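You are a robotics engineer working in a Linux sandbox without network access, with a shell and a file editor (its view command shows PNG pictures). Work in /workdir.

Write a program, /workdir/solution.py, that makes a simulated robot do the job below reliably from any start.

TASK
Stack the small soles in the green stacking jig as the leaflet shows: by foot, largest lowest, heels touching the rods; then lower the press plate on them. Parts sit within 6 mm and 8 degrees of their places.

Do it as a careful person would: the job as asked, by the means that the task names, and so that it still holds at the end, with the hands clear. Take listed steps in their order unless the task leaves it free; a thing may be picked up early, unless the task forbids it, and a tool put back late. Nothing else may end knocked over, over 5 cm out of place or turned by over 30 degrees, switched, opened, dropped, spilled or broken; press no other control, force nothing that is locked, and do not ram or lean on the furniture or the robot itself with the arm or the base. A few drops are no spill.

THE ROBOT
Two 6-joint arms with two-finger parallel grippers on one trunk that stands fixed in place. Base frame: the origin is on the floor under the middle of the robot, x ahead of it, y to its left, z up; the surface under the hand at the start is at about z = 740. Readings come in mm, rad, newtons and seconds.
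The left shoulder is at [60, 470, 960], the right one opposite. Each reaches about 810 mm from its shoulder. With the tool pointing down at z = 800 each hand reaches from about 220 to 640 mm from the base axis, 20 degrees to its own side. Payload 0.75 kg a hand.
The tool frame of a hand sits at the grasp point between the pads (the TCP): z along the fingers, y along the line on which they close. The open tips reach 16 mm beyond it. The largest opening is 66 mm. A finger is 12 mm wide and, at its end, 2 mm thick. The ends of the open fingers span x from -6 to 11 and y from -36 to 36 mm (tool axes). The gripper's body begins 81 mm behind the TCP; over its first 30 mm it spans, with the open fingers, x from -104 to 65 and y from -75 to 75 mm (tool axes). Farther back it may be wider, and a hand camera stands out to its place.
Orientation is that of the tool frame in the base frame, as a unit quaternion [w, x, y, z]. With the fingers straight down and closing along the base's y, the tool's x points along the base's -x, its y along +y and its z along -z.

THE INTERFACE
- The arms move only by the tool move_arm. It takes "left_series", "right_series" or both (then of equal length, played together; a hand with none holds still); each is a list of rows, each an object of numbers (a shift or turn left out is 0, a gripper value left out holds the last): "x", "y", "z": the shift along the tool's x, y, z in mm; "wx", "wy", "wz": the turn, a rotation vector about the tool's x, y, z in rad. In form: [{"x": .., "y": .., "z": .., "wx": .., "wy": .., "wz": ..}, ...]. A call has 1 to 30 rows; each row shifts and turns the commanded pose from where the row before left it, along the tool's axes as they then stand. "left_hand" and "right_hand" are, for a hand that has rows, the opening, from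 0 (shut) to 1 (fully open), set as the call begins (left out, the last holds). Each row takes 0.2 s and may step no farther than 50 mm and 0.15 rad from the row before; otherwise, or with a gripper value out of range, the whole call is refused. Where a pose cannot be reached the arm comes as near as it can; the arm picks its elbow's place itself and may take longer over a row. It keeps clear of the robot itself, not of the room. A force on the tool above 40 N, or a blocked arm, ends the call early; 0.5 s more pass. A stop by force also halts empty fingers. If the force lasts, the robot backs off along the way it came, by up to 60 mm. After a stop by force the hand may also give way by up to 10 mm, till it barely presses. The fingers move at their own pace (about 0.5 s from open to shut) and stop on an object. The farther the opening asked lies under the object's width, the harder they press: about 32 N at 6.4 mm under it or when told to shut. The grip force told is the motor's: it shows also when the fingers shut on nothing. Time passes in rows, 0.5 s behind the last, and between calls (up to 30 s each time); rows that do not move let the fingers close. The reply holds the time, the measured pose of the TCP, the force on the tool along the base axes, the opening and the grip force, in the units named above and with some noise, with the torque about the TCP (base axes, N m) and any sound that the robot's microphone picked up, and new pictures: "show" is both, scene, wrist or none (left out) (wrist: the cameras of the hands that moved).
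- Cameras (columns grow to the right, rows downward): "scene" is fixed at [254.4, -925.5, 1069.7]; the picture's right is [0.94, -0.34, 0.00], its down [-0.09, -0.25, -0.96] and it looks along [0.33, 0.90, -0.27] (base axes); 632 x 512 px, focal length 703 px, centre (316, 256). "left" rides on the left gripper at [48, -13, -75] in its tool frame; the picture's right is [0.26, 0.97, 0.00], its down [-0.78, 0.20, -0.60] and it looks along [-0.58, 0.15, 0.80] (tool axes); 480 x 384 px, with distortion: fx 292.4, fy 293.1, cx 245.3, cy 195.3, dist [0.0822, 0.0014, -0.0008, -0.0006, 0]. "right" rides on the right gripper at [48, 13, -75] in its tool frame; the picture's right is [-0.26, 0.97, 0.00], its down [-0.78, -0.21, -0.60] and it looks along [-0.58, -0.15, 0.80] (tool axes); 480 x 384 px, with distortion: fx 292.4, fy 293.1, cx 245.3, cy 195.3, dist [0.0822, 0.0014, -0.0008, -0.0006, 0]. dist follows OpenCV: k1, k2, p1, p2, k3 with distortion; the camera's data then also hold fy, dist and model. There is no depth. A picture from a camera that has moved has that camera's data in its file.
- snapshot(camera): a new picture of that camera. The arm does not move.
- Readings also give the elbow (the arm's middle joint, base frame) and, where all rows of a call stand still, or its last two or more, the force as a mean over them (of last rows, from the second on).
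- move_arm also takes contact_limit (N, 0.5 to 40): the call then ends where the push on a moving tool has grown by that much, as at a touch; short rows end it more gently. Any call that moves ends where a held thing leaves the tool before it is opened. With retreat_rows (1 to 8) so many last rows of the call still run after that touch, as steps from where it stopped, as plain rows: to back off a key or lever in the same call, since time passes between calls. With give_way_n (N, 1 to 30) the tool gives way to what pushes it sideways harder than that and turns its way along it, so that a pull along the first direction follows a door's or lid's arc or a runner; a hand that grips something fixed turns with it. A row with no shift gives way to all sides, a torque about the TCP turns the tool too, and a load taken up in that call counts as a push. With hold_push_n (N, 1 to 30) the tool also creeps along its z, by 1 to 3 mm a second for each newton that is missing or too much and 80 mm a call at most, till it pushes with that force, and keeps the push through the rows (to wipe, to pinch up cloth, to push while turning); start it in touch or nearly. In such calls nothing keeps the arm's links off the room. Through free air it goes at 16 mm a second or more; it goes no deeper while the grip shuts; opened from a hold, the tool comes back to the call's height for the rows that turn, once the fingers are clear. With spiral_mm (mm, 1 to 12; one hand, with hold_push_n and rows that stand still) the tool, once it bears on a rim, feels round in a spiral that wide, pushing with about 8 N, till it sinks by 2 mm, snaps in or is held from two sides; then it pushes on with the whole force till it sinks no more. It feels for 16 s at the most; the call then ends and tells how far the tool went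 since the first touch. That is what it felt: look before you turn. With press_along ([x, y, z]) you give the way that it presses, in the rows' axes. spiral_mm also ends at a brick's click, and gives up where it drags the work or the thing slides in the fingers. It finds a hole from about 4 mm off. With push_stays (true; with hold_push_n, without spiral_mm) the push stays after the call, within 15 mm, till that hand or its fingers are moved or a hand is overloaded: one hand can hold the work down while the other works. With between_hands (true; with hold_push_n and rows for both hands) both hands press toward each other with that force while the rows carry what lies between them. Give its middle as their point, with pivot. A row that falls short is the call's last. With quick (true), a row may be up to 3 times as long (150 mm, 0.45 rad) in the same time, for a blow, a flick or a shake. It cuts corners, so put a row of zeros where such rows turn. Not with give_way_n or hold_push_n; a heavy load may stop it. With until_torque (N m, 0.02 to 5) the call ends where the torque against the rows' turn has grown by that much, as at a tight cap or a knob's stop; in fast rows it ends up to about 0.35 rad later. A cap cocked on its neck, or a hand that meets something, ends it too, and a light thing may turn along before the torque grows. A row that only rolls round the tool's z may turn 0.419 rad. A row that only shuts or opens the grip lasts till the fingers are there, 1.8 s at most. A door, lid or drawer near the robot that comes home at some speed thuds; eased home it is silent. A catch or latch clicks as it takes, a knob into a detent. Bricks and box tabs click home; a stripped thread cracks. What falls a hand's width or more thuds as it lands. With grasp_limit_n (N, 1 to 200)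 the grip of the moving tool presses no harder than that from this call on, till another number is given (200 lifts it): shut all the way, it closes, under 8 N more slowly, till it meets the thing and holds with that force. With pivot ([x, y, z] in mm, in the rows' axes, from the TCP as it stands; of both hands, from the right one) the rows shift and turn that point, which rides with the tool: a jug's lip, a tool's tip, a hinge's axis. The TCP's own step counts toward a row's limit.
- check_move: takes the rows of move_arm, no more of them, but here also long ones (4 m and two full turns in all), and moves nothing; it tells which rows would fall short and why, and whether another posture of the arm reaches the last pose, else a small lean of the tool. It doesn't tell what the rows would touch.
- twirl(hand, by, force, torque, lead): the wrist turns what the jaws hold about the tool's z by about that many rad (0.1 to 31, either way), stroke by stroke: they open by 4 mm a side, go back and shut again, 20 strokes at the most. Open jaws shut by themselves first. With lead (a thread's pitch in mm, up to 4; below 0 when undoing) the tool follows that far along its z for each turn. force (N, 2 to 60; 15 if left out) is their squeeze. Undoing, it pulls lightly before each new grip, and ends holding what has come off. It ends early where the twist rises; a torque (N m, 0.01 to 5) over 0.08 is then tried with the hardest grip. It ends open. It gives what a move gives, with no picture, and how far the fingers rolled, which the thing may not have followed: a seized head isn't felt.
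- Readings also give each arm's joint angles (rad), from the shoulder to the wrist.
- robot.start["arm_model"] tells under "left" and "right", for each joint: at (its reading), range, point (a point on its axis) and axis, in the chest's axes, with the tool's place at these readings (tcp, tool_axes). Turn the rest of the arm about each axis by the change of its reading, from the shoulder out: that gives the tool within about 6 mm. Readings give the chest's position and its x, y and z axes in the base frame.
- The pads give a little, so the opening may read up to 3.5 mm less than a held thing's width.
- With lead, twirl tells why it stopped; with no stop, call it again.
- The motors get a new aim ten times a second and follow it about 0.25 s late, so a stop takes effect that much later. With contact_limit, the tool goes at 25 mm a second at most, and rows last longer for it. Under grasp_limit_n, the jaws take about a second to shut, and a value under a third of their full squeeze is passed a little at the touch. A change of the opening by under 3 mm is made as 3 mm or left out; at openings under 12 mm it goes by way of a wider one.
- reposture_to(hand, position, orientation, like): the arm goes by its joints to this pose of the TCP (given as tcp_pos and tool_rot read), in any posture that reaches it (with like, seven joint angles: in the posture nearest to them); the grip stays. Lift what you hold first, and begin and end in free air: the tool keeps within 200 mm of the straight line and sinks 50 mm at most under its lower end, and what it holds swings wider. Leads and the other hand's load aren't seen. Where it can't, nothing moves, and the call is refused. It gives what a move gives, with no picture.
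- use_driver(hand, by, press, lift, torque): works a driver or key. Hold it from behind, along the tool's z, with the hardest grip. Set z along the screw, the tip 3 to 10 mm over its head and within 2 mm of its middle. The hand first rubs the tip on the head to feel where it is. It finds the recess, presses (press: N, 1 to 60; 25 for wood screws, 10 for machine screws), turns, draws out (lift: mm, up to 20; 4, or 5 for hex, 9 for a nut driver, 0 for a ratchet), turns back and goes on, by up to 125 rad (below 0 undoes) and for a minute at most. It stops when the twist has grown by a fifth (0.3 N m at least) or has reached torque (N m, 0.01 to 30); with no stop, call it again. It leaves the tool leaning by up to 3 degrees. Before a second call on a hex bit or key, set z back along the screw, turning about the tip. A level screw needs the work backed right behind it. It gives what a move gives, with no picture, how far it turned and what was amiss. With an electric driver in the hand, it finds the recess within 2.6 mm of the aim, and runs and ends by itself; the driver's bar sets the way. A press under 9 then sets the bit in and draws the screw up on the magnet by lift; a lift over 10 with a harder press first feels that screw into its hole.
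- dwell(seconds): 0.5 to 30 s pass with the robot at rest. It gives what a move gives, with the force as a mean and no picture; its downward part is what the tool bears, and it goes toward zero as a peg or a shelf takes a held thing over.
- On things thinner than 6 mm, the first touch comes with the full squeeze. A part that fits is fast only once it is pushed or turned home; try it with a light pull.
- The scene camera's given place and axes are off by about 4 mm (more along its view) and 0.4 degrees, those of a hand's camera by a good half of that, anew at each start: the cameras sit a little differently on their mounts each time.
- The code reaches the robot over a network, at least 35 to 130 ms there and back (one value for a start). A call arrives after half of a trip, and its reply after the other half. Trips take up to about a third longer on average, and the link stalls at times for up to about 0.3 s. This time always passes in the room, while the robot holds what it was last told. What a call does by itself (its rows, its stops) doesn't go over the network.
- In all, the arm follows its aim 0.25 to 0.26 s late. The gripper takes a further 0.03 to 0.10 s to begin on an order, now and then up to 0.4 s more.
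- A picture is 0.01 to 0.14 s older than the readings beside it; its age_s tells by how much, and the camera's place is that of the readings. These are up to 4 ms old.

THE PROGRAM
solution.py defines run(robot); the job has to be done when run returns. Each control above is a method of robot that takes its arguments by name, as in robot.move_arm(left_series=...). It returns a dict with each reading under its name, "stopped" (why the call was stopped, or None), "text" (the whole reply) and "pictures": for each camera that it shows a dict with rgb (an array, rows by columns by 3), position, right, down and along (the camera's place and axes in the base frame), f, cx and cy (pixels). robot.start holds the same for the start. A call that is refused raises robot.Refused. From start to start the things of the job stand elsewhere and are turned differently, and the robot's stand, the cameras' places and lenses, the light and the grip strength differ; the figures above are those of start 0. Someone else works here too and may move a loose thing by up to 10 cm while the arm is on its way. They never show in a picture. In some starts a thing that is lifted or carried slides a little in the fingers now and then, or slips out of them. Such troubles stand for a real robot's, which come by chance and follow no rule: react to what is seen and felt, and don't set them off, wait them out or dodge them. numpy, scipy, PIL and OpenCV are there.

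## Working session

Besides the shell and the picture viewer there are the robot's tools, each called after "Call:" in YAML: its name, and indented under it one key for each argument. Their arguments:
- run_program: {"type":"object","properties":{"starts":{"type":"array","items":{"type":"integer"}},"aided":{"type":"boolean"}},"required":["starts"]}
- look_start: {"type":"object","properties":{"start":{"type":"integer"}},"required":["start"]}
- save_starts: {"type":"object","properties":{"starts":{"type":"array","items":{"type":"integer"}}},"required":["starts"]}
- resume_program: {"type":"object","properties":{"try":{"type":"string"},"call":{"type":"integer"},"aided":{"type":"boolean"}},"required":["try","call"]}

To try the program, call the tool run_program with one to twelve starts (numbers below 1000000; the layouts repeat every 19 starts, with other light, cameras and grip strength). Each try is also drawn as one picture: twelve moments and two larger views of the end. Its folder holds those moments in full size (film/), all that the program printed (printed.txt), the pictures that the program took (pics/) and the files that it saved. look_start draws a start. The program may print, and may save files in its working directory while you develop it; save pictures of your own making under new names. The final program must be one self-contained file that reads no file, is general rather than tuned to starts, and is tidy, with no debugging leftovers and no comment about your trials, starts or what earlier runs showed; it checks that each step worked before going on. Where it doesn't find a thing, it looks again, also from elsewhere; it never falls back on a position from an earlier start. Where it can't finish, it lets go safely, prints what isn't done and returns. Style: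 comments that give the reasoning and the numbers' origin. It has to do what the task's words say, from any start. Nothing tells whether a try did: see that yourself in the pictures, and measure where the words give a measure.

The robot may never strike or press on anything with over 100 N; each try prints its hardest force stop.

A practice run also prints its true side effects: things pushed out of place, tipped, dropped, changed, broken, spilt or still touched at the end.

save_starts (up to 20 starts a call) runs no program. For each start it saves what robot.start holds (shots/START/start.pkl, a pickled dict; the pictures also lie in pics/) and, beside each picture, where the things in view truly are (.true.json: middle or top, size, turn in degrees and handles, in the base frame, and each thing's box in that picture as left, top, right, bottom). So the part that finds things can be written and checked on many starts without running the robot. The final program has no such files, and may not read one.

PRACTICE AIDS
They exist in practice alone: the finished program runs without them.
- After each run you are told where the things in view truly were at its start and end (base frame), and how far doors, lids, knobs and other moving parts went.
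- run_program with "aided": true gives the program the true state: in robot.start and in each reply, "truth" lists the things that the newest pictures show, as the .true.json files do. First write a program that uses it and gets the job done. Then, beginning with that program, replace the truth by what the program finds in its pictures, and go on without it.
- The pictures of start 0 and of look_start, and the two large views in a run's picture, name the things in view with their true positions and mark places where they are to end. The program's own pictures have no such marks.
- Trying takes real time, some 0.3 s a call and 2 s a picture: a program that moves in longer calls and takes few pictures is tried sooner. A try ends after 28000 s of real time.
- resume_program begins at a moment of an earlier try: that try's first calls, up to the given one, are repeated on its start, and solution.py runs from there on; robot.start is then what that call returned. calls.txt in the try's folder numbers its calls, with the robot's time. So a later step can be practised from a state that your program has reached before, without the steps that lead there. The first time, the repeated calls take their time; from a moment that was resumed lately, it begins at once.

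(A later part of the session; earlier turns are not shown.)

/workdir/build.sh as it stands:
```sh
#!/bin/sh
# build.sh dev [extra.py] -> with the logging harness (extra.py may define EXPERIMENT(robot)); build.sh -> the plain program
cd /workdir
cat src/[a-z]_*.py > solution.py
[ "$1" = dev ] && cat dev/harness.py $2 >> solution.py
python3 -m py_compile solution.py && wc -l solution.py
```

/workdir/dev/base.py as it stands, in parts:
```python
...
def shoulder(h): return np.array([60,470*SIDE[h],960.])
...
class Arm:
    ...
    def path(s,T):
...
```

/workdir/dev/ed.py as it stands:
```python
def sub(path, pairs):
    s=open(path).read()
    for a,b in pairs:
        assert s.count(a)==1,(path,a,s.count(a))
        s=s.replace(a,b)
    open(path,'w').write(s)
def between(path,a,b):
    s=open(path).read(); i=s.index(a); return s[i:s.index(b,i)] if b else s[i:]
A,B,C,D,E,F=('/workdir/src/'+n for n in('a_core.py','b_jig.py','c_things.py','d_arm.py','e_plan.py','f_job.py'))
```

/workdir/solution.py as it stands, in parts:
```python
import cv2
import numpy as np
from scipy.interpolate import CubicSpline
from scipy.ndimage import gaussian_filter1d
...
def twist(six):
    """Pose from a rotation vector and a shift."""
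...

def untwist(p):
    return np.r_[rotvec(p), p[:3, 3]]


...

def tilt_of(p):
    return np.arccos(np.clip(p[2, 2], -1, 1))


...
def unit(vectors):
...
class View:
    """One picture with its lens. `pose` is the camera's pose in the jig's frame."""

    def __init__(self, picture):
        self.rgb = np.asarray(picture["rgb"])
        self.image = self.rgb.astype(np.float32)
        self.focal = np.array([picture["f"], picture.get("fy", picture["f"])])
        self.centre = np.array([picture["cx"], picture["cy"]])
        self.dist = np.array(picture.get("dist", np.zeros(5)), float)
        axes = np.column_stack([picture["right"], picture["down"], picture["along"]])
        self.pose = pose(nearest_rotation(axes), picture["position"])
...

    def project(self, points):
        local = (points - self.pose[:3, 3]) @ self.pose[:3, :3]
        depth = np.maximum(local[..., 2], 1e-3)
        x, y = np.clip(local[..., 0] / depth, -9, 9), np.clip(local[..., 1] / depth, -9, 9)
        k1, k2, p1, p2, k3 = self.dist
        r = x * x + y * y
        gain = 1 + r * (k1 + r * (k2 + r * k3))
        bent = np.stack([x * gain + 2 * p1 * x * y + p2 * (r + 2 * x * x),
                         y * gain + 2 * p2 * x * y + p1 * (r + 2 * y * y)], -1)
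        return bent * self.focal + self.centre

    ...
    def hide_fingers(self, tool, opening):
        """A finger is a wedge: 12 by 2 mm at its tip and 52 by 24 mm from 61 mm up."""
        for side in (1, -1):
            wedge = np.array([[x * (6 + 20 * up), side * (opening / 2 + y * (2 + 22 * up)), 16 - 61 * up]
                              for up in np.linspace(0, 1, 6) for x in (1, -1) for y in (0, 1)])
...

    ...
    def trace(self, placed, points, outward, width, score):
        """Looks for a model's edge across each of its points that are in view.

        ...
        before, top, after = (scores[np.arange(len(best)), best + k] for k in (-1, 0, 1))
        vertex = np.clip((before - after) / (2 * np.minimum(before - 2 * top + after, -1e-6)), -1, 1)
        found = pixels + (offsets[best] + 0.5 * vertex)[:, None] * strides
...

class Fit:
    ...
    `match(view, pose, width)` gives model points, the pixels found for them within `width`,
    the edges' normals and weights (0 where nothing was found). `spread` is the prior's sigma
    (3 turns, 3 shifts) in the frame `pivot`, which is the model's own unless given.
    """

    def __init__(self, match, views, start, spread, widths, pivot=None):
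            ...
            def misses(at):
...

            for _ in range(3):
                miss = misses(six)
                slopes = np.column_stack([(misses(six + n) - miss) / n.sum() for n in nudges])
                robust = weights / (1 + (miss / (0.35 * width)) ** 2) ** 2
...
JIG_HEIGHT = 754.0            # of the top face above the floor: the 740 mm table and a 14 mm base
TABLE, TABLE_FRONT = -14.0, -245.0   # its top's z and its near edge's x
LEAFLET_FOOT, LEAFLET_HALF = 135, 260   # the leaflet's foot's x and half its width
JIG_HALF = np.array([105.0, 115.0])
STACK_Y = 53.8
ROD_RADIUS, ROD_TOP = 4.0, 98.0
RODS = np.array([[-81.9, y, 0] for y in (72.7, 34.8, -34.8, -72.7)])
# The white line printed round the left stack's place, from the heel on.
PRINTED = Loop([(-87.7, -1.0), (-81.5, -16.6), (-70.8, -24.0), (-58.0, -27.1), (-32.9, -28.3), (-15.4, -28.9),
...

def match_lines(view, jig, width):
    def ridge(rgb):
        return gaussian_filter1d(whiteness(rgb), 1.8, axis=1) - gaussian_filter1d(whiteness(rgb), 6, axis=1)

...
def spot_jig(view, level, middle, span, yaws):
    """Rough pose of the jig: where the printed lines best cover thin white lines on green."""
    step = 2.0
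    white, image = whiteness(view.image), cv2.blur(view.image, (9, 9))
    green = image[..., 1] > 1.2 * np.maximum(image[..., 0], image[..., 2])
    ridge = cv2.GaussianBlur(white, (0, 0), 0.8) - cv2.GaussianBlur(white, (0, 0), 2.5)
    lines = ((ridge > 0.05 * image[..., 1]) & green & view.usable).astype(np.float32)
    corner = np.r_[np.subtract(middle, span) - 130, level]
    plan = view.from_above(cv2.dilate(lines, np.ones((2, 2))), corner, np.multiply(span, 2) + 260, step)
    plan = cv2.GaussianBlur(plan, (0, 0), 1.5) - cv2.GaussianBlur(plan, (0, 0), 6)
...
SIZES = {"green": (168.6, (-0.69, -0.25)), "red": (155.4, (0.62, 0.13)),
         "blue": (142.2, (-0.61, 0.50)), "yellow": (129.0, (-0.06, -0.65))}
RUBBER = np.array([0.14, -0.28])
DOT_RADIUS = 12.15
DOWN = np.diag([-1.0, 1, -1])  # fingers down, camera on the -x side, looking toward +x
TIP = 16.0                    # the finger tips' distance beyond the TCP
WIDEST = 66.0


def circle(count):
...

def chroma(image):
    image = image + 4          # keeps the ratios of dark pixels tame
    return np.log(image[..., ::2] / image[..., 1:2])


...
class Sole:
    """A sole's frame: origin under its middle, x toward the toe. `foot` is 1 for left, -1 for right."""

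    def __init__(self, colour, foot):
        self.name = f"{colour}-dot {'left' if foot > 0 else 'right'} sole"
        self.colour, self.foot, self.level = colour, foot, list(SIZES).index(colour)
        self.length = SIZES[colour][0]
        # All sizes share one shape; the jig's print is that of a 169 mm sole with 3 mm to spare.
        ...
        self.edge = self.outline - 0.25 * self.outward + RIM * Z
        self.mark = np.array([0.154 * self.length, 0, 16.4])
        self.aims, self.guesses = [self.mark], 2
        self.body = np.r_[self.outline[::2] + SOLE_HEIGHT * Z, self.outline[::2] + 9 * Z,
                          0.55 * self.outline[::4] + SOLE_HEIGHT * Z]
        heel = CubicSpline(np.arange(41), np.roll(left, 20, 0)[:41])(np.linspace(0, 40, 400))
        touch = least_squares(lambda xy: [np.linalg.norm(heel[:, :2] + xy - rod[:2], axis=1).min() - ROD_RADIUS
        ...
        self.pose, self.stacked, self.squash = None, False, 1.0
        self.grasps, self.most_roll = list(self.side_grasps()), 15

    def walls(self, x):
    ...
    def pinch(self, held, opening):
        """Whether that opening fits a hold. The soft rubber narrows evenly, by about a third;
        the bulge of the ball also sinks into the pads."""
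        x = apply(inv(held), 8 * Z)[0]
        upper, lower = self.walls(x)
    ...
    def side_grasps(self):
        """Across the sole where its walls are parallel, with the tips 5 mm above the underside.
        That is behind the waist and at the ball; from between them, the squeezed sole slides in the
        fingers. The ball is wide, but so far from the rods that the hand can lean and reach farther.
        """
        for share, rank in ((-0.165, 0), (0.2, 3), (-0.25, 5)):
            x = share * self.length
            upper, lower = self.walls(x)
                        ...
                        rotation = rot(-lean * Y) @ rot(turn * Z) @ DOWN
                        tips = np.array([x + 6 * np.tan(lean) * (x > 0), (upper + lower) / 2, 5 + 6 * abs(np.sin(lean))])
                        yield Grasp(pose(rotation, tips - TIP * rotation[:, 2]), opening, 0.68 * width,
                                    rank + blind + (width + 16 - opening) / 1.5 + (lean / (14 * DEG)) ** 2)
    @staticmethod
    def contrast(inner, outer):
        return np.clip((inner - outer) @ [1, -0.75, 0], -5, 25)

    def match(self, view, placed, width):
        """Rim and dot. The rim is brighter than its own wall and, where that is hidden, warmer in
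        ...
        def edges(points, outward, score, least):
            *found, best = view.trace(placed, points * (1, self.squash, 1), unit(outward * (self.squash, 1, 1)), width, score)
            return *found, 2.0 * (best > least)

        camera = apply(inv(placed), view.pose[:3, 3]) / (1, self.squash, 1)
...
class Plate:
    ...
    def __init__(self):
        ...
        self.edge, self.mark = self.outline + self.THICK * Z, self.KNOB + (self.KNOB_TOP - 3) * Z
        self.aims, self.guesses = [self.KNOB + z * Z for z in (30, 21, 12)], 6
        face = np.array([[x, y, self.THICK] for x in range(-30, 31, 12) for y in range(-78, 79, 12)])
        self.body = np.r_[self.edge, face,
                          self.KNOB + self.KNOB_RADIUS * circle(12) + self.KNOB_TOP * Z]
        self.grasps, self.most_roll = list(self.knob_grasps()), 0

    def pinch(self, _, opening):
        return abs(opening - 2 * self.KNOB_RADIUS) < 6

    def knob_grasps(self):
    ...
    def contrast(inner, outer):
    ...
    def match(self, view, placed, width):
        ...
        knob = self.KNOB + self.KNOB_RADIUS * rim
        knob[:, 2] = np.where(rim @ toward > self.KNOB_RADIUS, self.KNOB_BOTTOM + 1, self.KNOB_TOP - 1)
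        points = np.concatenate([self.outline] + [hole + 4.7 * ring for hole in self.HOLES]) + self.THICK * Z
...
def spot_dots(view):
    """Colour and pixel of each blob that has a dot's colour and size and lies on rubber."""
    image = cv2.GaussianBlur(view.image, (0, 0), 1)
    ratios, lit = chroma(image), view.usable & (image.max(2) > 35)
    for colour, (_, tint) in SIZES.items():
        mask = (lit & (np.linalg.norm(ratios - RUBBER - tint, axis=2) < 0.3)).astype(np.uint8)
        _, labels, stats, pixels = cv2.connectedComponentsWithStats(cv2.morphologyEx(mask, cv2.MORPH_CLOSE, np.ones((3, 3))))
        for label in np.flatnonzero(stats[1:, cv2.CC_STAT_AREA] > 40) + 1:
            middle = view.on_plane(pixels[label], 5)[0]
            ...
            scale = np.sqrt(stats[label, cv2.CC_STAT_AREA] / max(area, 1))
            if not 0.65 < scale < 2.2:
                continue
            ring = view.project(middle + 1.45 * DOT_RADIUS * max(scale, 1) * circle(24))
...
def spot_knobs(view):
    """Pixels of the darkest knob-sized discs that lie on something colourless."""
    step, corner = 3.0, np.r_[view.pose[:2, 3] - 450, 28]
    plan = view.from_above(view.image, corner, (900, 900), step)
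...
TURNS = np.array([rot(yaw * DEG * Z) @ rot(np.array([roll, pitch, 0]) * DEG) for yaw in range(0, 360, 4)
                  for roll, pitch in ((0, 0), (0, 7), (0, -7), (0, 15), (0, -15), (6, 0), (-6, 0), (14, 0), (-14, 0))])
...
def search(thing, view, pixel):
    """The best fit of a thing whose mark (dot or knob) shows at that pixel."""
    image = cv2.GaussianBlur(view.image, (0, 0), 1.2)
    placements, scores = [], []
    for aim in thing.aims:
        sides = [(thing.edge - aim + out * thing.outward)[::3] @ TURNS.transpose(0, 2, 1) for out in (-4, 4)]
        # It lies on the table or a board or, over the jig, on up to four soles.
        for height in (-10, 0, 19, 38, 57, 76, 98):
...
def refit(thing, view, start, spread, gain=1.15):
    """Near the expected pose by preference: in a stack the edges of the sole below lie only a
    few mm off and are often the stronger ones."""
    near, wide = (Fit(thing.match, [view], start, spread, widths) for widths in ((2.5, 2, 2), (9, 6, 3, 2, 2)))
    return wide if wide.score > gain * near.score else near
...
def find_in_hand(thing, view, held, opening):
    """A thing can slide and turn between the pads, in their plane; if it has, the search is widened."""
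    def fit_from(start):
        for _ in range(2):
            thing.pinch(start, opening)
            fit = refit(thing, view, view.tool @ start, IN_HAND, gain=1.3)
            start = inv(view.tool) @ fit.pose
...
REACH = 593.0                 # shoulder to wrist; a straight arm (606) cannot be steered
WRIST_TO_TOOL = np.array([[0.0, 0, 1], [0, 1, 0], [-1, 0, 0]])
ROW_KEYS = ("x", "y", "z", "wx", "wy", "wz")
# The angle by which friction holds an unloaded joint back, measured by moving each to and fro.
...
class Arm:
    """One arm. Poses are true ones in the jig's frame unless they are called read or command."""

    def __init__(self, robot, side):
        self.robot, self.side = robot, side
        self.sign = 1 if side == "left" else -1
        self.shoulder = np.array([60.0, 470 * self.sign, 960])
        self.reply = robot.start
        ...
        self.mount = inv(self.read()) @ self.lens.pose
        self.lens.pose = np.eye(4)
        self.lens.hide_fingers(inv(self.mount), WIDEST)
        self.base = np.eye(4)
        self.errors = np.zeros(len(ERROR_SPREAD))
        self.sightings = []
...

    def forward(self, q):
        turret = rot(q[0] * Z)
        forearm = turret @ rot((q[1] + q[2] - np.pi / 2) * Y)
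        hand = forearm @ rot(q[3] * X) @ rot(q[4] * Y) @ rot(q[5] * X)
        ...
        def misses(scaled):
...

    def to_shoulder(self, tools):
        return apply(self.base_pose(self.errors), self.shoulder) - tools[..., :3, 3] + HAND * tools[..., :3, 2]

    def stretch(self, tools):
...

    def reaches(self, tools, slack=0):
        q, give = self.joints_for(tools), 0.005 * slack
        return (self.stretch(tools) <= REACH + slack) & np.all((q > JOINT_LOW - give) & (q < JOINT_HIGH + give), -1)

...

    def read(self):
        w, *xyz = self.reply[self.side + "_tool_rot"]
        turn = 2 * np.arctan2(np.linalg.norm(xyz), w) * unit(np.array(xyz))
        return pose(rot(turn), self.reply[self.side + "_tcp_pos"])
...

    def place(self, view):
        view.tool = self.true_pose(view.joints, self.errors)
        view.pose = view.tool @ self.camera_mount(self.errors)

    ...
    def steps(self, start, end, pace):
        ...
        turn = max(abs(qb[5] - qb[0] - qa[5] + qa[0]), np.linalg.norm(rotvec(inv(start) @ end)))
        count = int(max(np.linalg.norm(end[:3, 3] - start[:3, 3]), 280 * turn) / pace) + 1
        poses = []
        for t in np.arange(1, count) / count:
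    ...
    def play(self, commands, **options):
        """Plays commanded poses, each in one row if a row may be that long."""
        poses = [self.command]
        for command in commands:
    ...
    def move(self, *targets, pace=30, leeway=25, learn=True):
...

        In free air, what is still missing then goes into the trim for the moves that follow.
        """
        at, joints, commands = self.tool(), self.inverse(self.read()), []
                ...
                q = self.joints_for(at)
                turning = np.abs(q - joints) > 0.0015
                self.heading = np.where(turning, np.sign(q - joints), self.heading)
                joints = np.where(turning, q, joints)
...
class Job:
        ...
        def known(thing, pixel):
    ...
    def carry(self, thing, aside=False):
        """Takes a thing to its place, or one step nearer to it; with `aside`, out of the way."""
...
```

View /workdir/v/a.png

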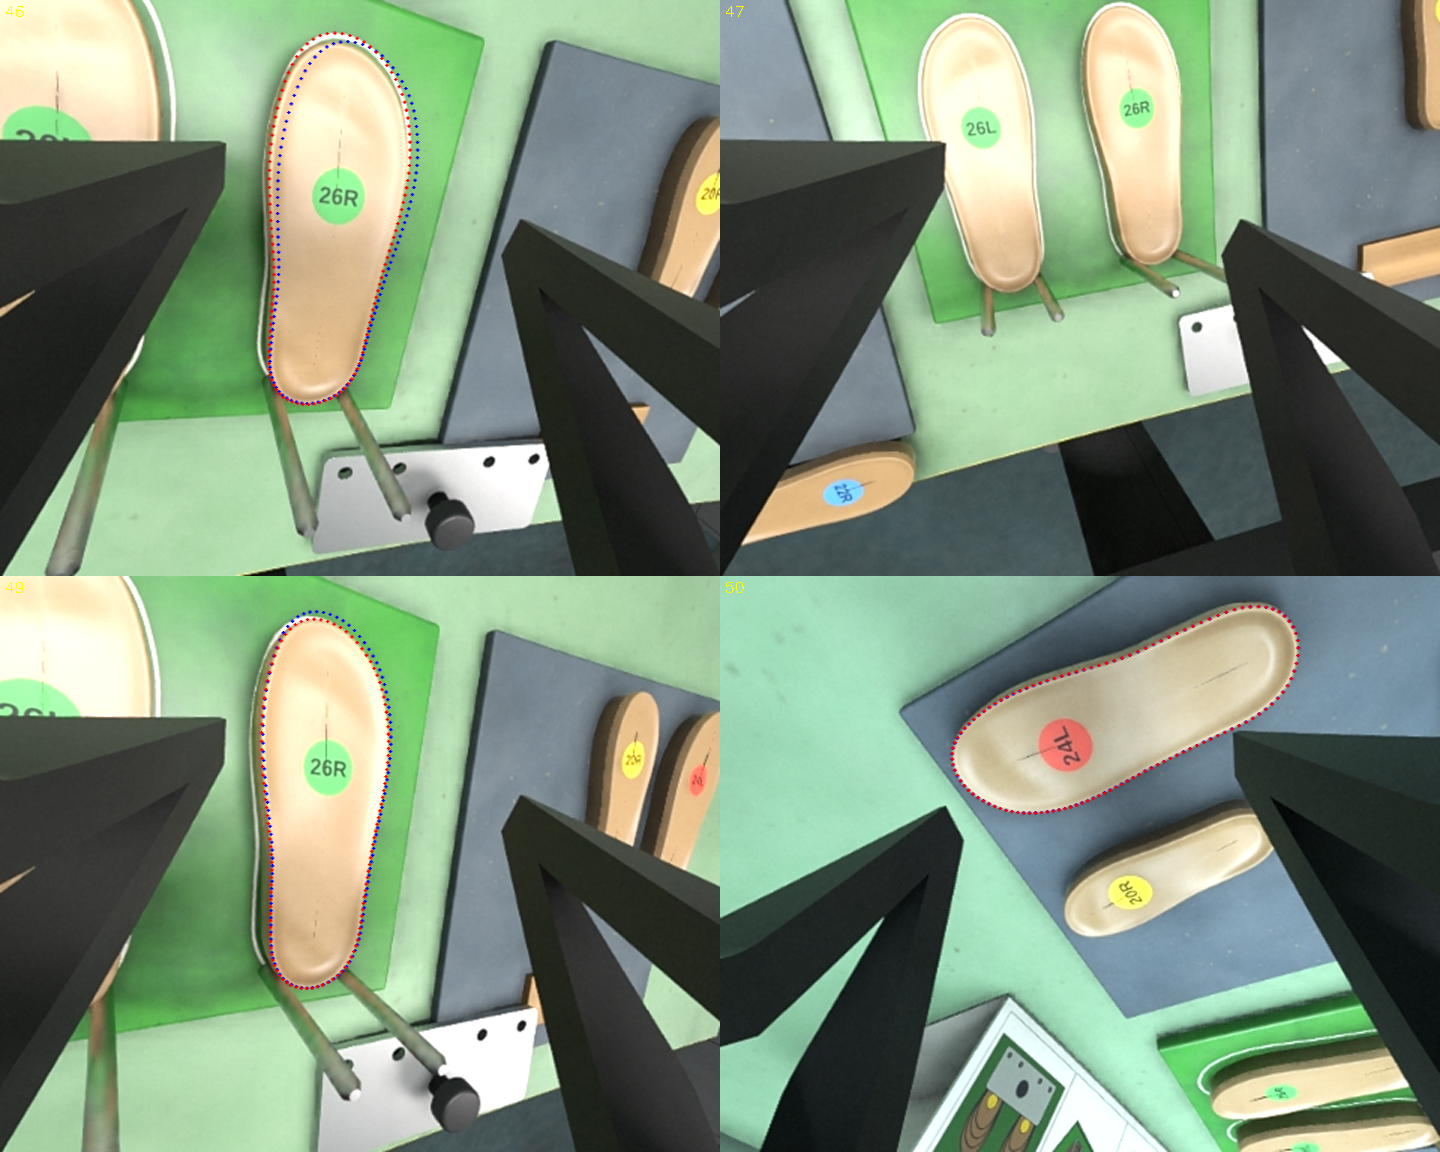

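```bash
cd /workdir && cp -r src src_029 && python3 - <<'EOF'
exec(open('/workdir/dev/ed.py').read())

# ------------------------------------------------ core
sub(A,[('''import cv2
import numpy as np
''','''"""Stacks the eight soles in the jig, largest lowest and heels at the rods, and lowers the press plate on them.

The hands truly lie several mm and degrees from where they are read, which is more than the job
allows. So each arm first calibrates itself on the lines printed on the jig. From then on the parts
are measured by fitting their outlines to hand-camera pictures: before they are taken, in the hand,
and after they are let go. A part counts as done only once it is seen in its place; whatever else
is seen (a part moved, slid or dropped) is simply the state from which the next carry is planned.

Lengths are in mm and angles in rad; a pose is a 4 x 4 matrix.
"""

import cv2
import numpy as np
'''),
('''def untwist(p):
''','''def untwist(p):
    """The reverse of twist."""
'''),
('''def tilt_of(p):
''','''def tilt_of(p):
    """The angle between the pose's z and the vertical."""
'''),
('''    """One picture with its lens. `pose` is the camera's pose in the jig's frame."""
''','''    """One picture with its lens. `pose` is the camera's; `usable` marks the pixels that nothing hides."""
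'''),
('''    def project(self, points):
''','''    def project(self, points):
        """Pixels of these points. Those behind the camera or far aside are kept finite, out of the picture."""
'''),
('''        """A finger is a wedge: 12 by 2 mm at its tip and 52 by 24 mm from 61 mm up."""
''','''        """A finger is a wedge: 12 by 2 mm at its tip and 52 by 24 mm from 61 mm up. The margin of
        7 pixels covers the camera's play on its mount."""
'''),
('''        vertex = np.clip(''','''        # The parabola through the best score and its neighbours gives the edge between the samples.
        vertex = np.clip('''),
('''    the edges' normals and weights (0 where nothing was found). `spread` is the prior's sigma
    (3 turns, 3 shifts) in the frame `pivot`, which is the model's own unless given.
    """
''','''    the edges' normals and weights (1 / pixel variance, or 0 where nothing was found). `spread` is the
    prior's sigma (3 turns, 3 shifts) in the frame `pivot`, which is the model's own unless given.
    The edges are searched anew for each of the narrowing `widths`.

    `count` and `share` tell how many of the points in view end on an edge; `score` counts close hits only.
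    """
'''),
('''            for _ in range(3):
                miss = misses(six)
''','''            # Gauss-Newton steps; points that miss by over a third of the width count for little.
            for _ in range(3):
                miss = misses(six)
''')])
sub(B,[('''TABLE, TABLE_FRONT = -14.0, -245.0   # its top's z and its near edge's x
LEAFLET_FOOT, LEAFLET_HALF = 135, 260   # the leaflet's foot's x and half its width
JIG_HALF = np.array([105.0, 115.0])
STACK_Y = 53.8
''','''JIG_HALF = np.array([105.0, 115.0])
STACK_Y = 53.8                # midway between a stack's two rods
TABLE, TABLE_FRONT = -14.0, -245.0      # the table top's z and its near edge's x
LEAFLET_FOOT, LEAFLET_HALF = 135, 260   # the x of the leaflet's foot, and how far to each side it may stand
'''),
('''def match_lines(view, jig, width):
''','''def match_lines(view, jig, width):
    """The printed lines, for Fit: ridges about 2 pixels wide that rise above the grain (3 grey levels)."""
'''),
('''    """Rough pose of the jig: where the printed lines best cover thin white lines on green."""
''','''    """Rough pose of the jig: where the printed lines best cover thin white lines on green.

    It is searched on the plane z = `level` within `span` of `middle`, in a plan with cells of 2 mm.
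    """
'''),
('''    corner = np.r_[np.subtract(middle, span) - 130, level]
''','''    # The print lies within 130 mm, or 65 cells, of the jig's middle.
    corner = np.r_[np.subtract(middle, span) - 130, level]
''')])

# ------------------------------------------------ things
sub(C,[('''RUBBER = np.array([0.14, -0.28])
''','''RUBBER = np.array([0.14, -0.28])   # its own log(R/G) and log(B/G) in white light
'''),
('''WIDEST = 66.0
''','''WIDEST = 66.0                 # the largest opening
'''),
('''def chroma(image):
    image = image + 4          # keeps the ratios of dark pixels tame
''','''def chroma(image):
    """log(R/G) and log(B/G): shading leaves them alone, and a colour cast only shifts them."""
    image = image + 4         # keeps the ratios of dark pixels tame
'''),
('''    """A sole's frame: origin under its middle, x toward the toe. `foot` is 1 for left, -1 for right."""
''','''    """A sole's frame: origin under its middle, x toward the toe. `foot` is 1 for left, -1 for right.

    Like the plate, it has an `outline` on its underside, an `edge` that shows in pictures, a `mark`
    by which it is spotted, a `body` of points to keep clear of, its `goal` and, once seen, its `pose`.
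    """
'''),
('''        self.mark = np.array([0.154 * self.length, 0, 16.4])
        self.aims, self.guesses = [self.mark], 2
''','''        self.mark = np.array([0.154 * self.length, 0, 16.4])   # the dot, on the sunken footbed
        # The dot is flat, so its middle shows where it is; only the way the toe points stays in doubt.
        self.aims, self.guesses = [self.mark], 2
'''),
('''        heel = CubicSpline(''','''        # Its place is where the heel touches both rods.
        heel = CubicSpline('''),
('''        self.grasps, self.most_roll = list(self.side_grasps()), 15
''','''        # Rolled by over 15 degrees, the hand's upper finger would pass above the sole's wall.
        self.grasps, self.most_roll = list(self.side_grasps()), 15
'''),
('''        """Whether that opening fits a hold. The soft rubber narrows evenly, by about a third;
        the bulge of the ball also sinks into the pads."""
''','''        """Sets `squash` from the opening, and tells whether that fits a hold. The soft rubber
        narrows evenly, by about a third; the bulge of the ball also sinks 1.3 mm into the pads."""
'''),
('''        fingers. The ball is wide, but so far from the rods that the hand can lean and reach farther.
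        """
''','''        fingers. The ball is wide, but so far from the rods that the hand can lean and reach farther.
        Costs are unitless: about 1 for a slight drawback, 12 for as much as one more carry.
        """
'''),
('''                        tips = np.array([x + 6 * np.tan(lean) * (x > 0), (upper + lower) / 2, 5 + 6 * abs(np.sin(lean))])
''','''                        # A leaning tip dips by its half width; at the ball, the pads' middle has to be at x.
                        tips = np.array([x + 6 * np.tan(lean) * (x > 0), (upper + lower) / 2,
                                         5 + 6 * abs(np.sin(lean))])
'''),
('''    def contrast(inner, outer):
        return np.clip((inner - outer) @ [1, -0.75, 0], -5, 25)
''','''    def contrast(inner, outer):
        """How much warmer the inside is; capped, so that no single strong edge decides."""
        return np.clip((inner - outer) @ [1, -0.75, 0], -5, 25)
'''),
('''            *found, best = view.trace(placed, points * (1, self.squash, 1), unit(outward * (self.squash, 1, 1)), width, score)
''','''            *found, best = view.trace(placed, points * (1, self.squash, 1), unit(outward * (self.squash, 1, 1)),
                                      width, score)
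'''),
('''        self.aims, self.guesses = [self.KNOB + z * Z for z in (30, 21, 12)], 6
''','''        # Seen aslant, the dark blob's middle may lie anywhere between the knob's head and its stem.
        self.aims, self.guesses = [self.KNOB + z * Z for z in (30, 21, 12)], 6
'''),
('''        self.body = np.r_[self.edge, face,
                          self.KNOB + self.KNOB_RADIUS * circle(12) + self.KNOB_TOP * Z]
''','''        self.body = np.r_[self.edge, face, self.KNOB + self.KNOB_RADIUS * circle(12) + self.KNOB_TOP * Z]
'''),
('''    def pinch(self, _, opening):
''','''    def pinch(self, _, opening):
        """Whether that opening fits a hold on the knob's head; the pads give by up to 3.5 mm."""
'''),
('''        knob[:, 2] = np.where(''','''        # The head's outline is its lower edge on the near side and its upper edge elsewhere.
        knob[:, 2] = np.where('''),
('''    """Colour and pixel of each blob that has a dot's colour and size and lies on rubber."""
''','''    """Colour and pixel of each blob that has a dot's colour and size and lies on rubber.

    The dots' colours lie at least 0.6 apart and from the rubber, so within 0.3 they can't be confused.
    """
'''),
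('''        _, labels, stats, pixels = cv2.connectedComponentsWithStats(cv2.morphologyEx(mask, cv2.MORPH_CLOSE, np.ones((3, 3))))
''','''        mask = cv2.morphologyEx(mask, cv2.MORPH_CLOSE, np.ones((3, 3)))   # bridges the size printed on it
        _, labels, stats, pixels = cv2.connectedComponentsWithStats(mask)
'''),
('''            if not 0.65 < scale < 2.2:
''','''            if not 0.65 < scale < 2.2:        # on top of a stack it looks larger
'''),
('''    """Pixels of the darkest knob-sized discs that lie on something colourless."""
''','''    """Pixels of the darkest knob-sized discs that lie on something even and colourless.

    They are searched in a plan at the height of the knob's head, where its size is known.
    """
'''),
('''    """The best fit of a thing whose mark (dot or knob) shows at that pixel."""
''','''    """The best fit of a thing whose mark (dot or knob) shows at that pixel.

    All TURNS about the mark are scored by the contrast 4 mm inside and outside the edge;
    the best few that differ in heading are then fitted.
    """
'''),
('''    """Near the expected pose by preference: in a stack the edges of the sole below lie only a
    few mm off and are often the stronger ones."""
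''','''    """A fit near the expected pose, unless a wider search scores `gain` times as well: in a stack
    the edges of the sole below lie only a few mm off and are often the stronger ones."""
'''),
('''    """A thing can slide and turn between the pads, in their plane; if it has, the search is widened."""
''','''    """A thing can slide and turn between the pads, in their plane; if it has, the search is widened.

    Only a third of a held sole shows, so a far fit has to be clearly better (by 30 %) to be believed.
    """
''')])

# ------------------------------------------------ arm
sub(D,[('''WRIST_TO_TOOL = np.array([[0.0, 0, 1], [0, 1, 0], [-1, 0, 0]])
''','''WRIST_TO_TOOL = np.array([[0.0, 0, 1], [0, 1, 0], [-1, 0, 0]])   # the hand's link runs along x, the tool along z
'''),
('''    """One arm. Poses are true ones in the jig's frame unless they are called read or command."""
''','''    """One arm. Poses are true ones in the jig's frame unless they are called read or command.

    Two corrections lie between a wanted pose and the rows: `errors` tell where the tool truly is at
    given readings, and `led` with `trim` tells what to command so that the soft joints get there.
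    """
'''),
('''        self.lens.pose = np.eye(4)
''','''        self.lens.pose = np.eye(4)    # in its own frame, it tells what any pose of the camera would show
'''),
('''        self.base = np.eye(4)
''','''        self.base = np.eye(4)         # the robot's base in the jig's frame, once that is found
'''),
('''    def forward(self, q):
''','''    def forward(self, q):
        """The tool's pose at these joint angles."""
'''),
('''    def to_shoulder(self, tools):
''','''    def to_shoulder(self, tools):
        """From the wrist to the shoulder."""
'''),
('''    def reaches(self, tools, slack=0):
''','''    def reaches(self, tools, slack=0):
        """`slack` (mm) eats into the margins; the joints' go by a lever of 200 mm."""
'''),
('''    def read(self):
''','''    def read(self):
        """The tool's pose as the motors tell it, in the base frame."""
'''),
('''    def place(self, view):
''','''    def place(self, view):
        """Gives a view the true poses of its tool and its camera."""
'''),
('''        count = int(max(np.linalg.norm(end[:3, 3] - start[:3, 3]), 280 * turn) / pace) + 1
''','''        # A turn counts by a lever of 280 mm, which keeps it near a row's 0.15 rad at the fastest pace.
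        count = int(max(np.linalg.norm(end[:3, 3] - start[:3, 3]), 280 * turn) / pace) + 1
'''),
('''        """Plays commanded poses, each in one row if a row may be that long."""
''','''        """Plays commanded poses, within the limits of 50 mm and 0.15 rad a row and 30 rows a call."""
'''),
('''        In free air, what is still missing then goes into the trim for the moves that follow.
''','''        In free air, most of what is still missing then goes into the trim for the moves that follow.
'''),
('''                turning = np.abs(q - joints) > 0.0015
''','''                turning = np.abs(q - joints) > 0.0015     # less is within the readings' noise
''')])
EOF
./build.sh; awk 'length>120{print FILENAME": "FNR": "length}' src/*.py; python3 - <<'EOF'
import sys; sys.path.insert(0,'/workdir')
from solution import *
T=[np.array(v[1]) for v in SIZES.values()]+[np.zeros(2)]
print([round(float(np.linalg.norm(a-b)),2) for i,a in enumerate(T) for b in T[:i]])
EOF
```

```text
1537 solution.py
src/d_arm.py: 63: 122
src/e_plan.py: 64: 121
src/f_job.py: 204: 121
src/f_job.py: 232: 134
src/f_job.py: 409: 122
[1.36, 0.75, 1.28, 0.75, 1.03, 1.27, 0.73, 0.63, 0.79, 0.65]
```

```bash
cd /workdir && ls && wc -l src/*.py && cat src/a_core.py
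```

```text
__pycache__
build.sh
dev
old
pics
runs
shots
solution.py
src
src_017
src_019
src_020
src_023
src_028
src_029
start0
v
  224 src/a_core.py
   60 src/b_jig.py
  320 src/c_things.py
  253 src/d_arm.py
  193 src/e_plan.py
  487 src/f_job.py
 1537 total
"""Stacks the eight soles in the jig, largest lowest and heels at the rods, and lowers the press plate on them.

The hands truly lie several mm and degrees from where they are read, which is more than the job
allows. So each arm first calibrates itself on the lines printed on the jig. From then on the parts
are measured by fitting their outlines to hand-camera pictures: before they are taken, in the hand,
and after they are let go. A part counts as done only once it is seen in its place; whatever else
is seen (a part moved, slid or dropped) is simply the state from which the next carry is planned.

Lengths are in mm and angles in rad; a pose is a 4 x 4 matrix.
"""

import cv2
import numpy as np
from scipy.interpolate import CubicSpline
from scipy.ndimage import gaussian_filter1d
from scipy.optimize import least_squares

# ---------------------------------------------------------------- poses

DEG = np.pi / 180
X, Y, Z = np.eye(3)


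def rot(vector):
    return cv2.Rodrigues(np.asarray(vector, float))[0]


def rotvec(matrix):
    return cv2.Rodrigues(np.ascontiguousarray(matrix[:3, :3]))[0].ravel()


def pose(rotation=np.eye(3), position=(0, 0, 0)):
    result = np.eye(4)
    result[:3, :3], result[:3, 3] = rotation, position
    return result


def inv(p):
    return pose(p[:3, :3].T, -p[:3, :3].T @ p[:3, 3])


def twist(six):
    """Pose from a rotation vector and a shift."""
    return pose(rot(six[:3]), six[3:])


def untwist(p):
    """The reverse of twist."""
    return np.r_[rotvec(p), p[:3, 3]]


def apply(p, points):
    return points @ p[:3, :3].T + p[:3, 3]


def shifted(p, by):
    return pose(p[:3, :3], p[:3, 3] + by)


def flat_pose(x, y, z, yaw):
    return pose(rot(yaw * Z), (x, y, z))


def yaw_of(p):
    return np.arctan2(p[1, 0], p[0, 0])


def tilt_of(p):
    """The angle between the pose's z and the vertical."""
    return np.arccos(np.clip(p[2, 2], -1, 1))


def wrap(angle):
    return (angle + np.pi) % (2 * np.pi) - np.pi


def unit(vectors):
    return vectors / (np.linalg.norm(vectors, axis=-1, keepdims=True) + 1e-9)


def nearest_rotation(matrix):
    u, _, vt = np.linalg.svd(matrix)
    return u @ vt


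class Loop:
    """A closed, smooth, anticlockwise curve through knots, sampled evenly."""

    def __init__(self, knots, count):
        knots = np.array(knots + knots[:1], float)
        spline = CubicSpline(np.arange(len(knots)), knots, bc_type="periodic")
        fine = np.linspace(0, len(knots) - 1, 1000)
        length = np.r_[0, np.cumsum(np.linalg.norm(np.diff(spline(fine), axis=0), axis=1))]
        at = np.interp(np.arange(count) * length[-1] / count, length, fine)
        self.points = np.c_[spline(at), np.zeros(count)]
        self.outward = np.cross(unit(np.c_[spline(at, 1), np.zeros(count)]), Z)


# ---------------------------------------------------------------- pictures


class View:
    """One picture with its lens. `pose` is the camera's; `usable` marks the pixels that nothing hides."""

    def __init__(self, picture):
        self.rgb = np.asarray(picture["rgb"])
        self.image = self.rgb.astype(np.float32)
        self.focal = np.array([picture["f"], picture.get("fy", picture["f"])])
        self.centre = np.array([picture["cx"], picture["cy"]])
        self.dist = np.array(picture.get("dist", np.zeros(5)), float)
        axes = np.column_stack([picture["right"], picture["down"], picture["along"]])
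        self.pose = pose(nearest_rotation(axes), picture["position"])
        self.usable = np.zeros(self.rgb.shape[:2], bool)
        self.usable[3:-3, 3:-3] = True

    def project(self, points):
        """Pixels of these points. Those behind the camera or far aside are kept finite, out of the picture."""
        local = (points - self.pose[:3, 3]) @ self.pose[:3, :3]
        depth = np.maximum(local[..., 2], 1e-3)
        x, y = np.clip(local[..., 0] / depth, -9, 9), np.clip(local[..., 1] / depth, -9, 9)
        k1, k2, p1, p2, k3 = self.dist
        r = x * x + y * y
        gain = 1 + r * (k1 + r * (k2 + r * k3))
        bent = np.stack([x * gain + 2 * p1 * x * y + p2 * (r + 2 * x * x),
                         y * gain + 2 * p2 * x * y + p1 * (r + 2 * y * y)], -1)
        return bent * self.focal + self.centre

    def on_plane(self, pixels, height):
        """Where the pixels' rays meet the level plane at that height."""
        matrix = np.r_[np.c_[np.diag(self.focal), self.centre], [Z]]
        plain = cv2.undistortPoints(np.reshape(pixels, (-1, 1, 2)).astype(float), matrix, self.dist)[:, 0]
        rays = np.c_[plain, np.ones(len(plain))] @ self.pose[:3, :3].T
        return self.pose[:3, 3] + rays * ((height - self.pose[2, 3]) / np.minimum(rays[:, 2], -1e-3))[:, None]

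    def sample(self, image, pixels):
        pixels = np.clip(pixels, -1e4, 1e4).astype(np.float32)
        return cv2.remap(image, pixels[..., 0], pixels[..., 1], cv2.INTER_LINEAR)

    def sees(self, pixels):
        rows, columns = self.usable.shape
        at = np.clip(np.round(pixels), 0, (columns - 1, rows - 1)).astype(int)
        return self.usable[at[..., 1], at[..., 0]]

    def hide(self, points, margin):
        """Leaves out what a convex thing with these corners covers, and so many pixels more."""
        hull = cv2.convexHull(np.clip(self.project(points), -3e3, 3e3).astype(np.int32))
        hidden = cv2.fillConvexPoly(np.zeros(self.usable.shape, np.uint8), hull, 1)
        self.usable &= cv2.dilate(hidden, np.ones((2 * margin + 1, 2 * margin + 1))) == 0

    def hide_fingers(self, tool, opening):
        """A finger is a wedge: 12 by 2 mm at its tip and 52 by 24 mm from 61 mm up. The margin of
        7 pixels covers the camera's play on its mount."""
        for side in (1, -1):
            wedge = np.array([[x * (6 + 20 * up), side * (opening / 2 + y * (2 + 22 * up)), 16 - 61 * up]
                              for up in np.linspace(0, 1, 6) for x in (1, -1) for y in (0, 1)])
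            self.hide(apply(tool, wedge), 7)

    def from_above(self, image, corner, size, step):
        """`image` redrawn on the level plane through `corner`; columns run along x, rows along y."""
        x, y = np.meshgrid(np.arange(0, size[0], step), np.arange(0, size[1], step))
        return self.sample(image, self.project(np.stack([x, y, 0 * x], -1) + corner))

    def trace(self, placed, points, outward, width, score):
        """Looks for a model's edge across each of its points that are in view.

        `score` rates colour profiles that run outward in half units. A unit is a pixel, or
        0.8 mm where that is more: close up, the rounding of an edge is wider than the lens's blur.
        Gives the points, the pixels found, the edge's normals per unit, and the scores.
        """
        world, out = apply(placed, points), outward @ placed[:3, :3].T
        pixels = self.project(world)
        along = unit(self.project(world + 0.5 * np.cross(placed[:3, 2], out)) - pixels)
        size = np.maximum(1, 0.8 * self.focal[0] / np.linalg.norm(world - self.pose[:3, 3], axis=1))[:, None]
        strides = size * np.c_[-along[:, 1], along[:, 0]]
        offsets = np.arange(-width - 3, width + 3.01, 0.5)
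        scores = score(self.sample(self.image, pixels[:, None] + offsets[:, None] * strides[:, None]))
        best = np.where(np.abs(offsets) <= width, scores, -np.inf).argmax(1)
        before, top, after = (scores[np.arange(len(best)), best + k] for k in (-1, 0, 1))
        # The parabola through the best score and its neighbours gives the edge between the samples.
        vertex = np.clip((before - after) / (2 * np.minimum(before - 2 * top + after, -1e-6)), -1, 1)
        found = pixels + (offsets[best] + 0.5 * vertex)[:, None] * strides
        seen = self.sees(pixels) & self.sees(found)
        top = np.where((top >= before) & (top >= after), top, 0)
        return points[seen], found[seen], (strides / size ** 2)[seen], top[seen]


class Fit:
    """The pose at which a model's edges lie best on those in some views.

    `match(view, pose, width)` gives model points, the pixels found for them within `width`,
    the edges' normals and weights (1 / pixel variance, or 0 where nothing was found). `spread` is the
    prior's sigma (3 turns, 3 shifts) in the frame `pivot`, which is the model's own unless given.
    The edges are searched anew for each of the narrowing `widths`.

    `count` and `share` tell how many of the points in view end on an edge; `score` counts close hits only.
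    """

    def __init__(self, match, views, start, spread, widths, pivot=None):
        pivot = start if pivot is None else pivot
        rest = inv(pivot) @ start
        prior = np.diag(1 / np.square(spread))
        nudges = np.diag([1e-4] * 3 + [1e-2] * 3)
        six = np.zeros(6)
        for width in widths:
            found = [match(view, pivot @ twist(six) @ rest, width) for view in views]
            weights = np.concatenate([f[3] for f in found])

            def misses(at):
                placed = pivot @ twist(at) @ rest
                return np.concatenate([((view.project(apply(placed, points)) - pixels) * normals).sum(1)
                                       for view, (points, pixels, normals, _) in zip(views, found)])

            # Gauss-Newton steps; points that miss by over a third of the width count for little.
            for _ in range(3):
                miss = misses(six)
                slopes = np.column_stack([(misses(six + n) - miss) / n.sum() for n in nudges])
                robust = weights / (1 + (miss / (0.35 * width)) ** 2) ** 2
                self.information = slopes.T @ (robust[:, None] * slopes)
                six -= np.linalg.solve(self.information + prior, slopes.T @ (robust * miss) + prior @ six)
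        self.pose = pivot @ twist(six) @ rest
        self.miss = misses(six)
        self.count = int(np.sum((weights > 0) & (np.abs(self.miss) < 1)))
        self.share = self.count / max(len(weights), 1)
        self.score = np.sum((weights > 0) * np.exp(-(self.miss / 0.4) ** 2))
```

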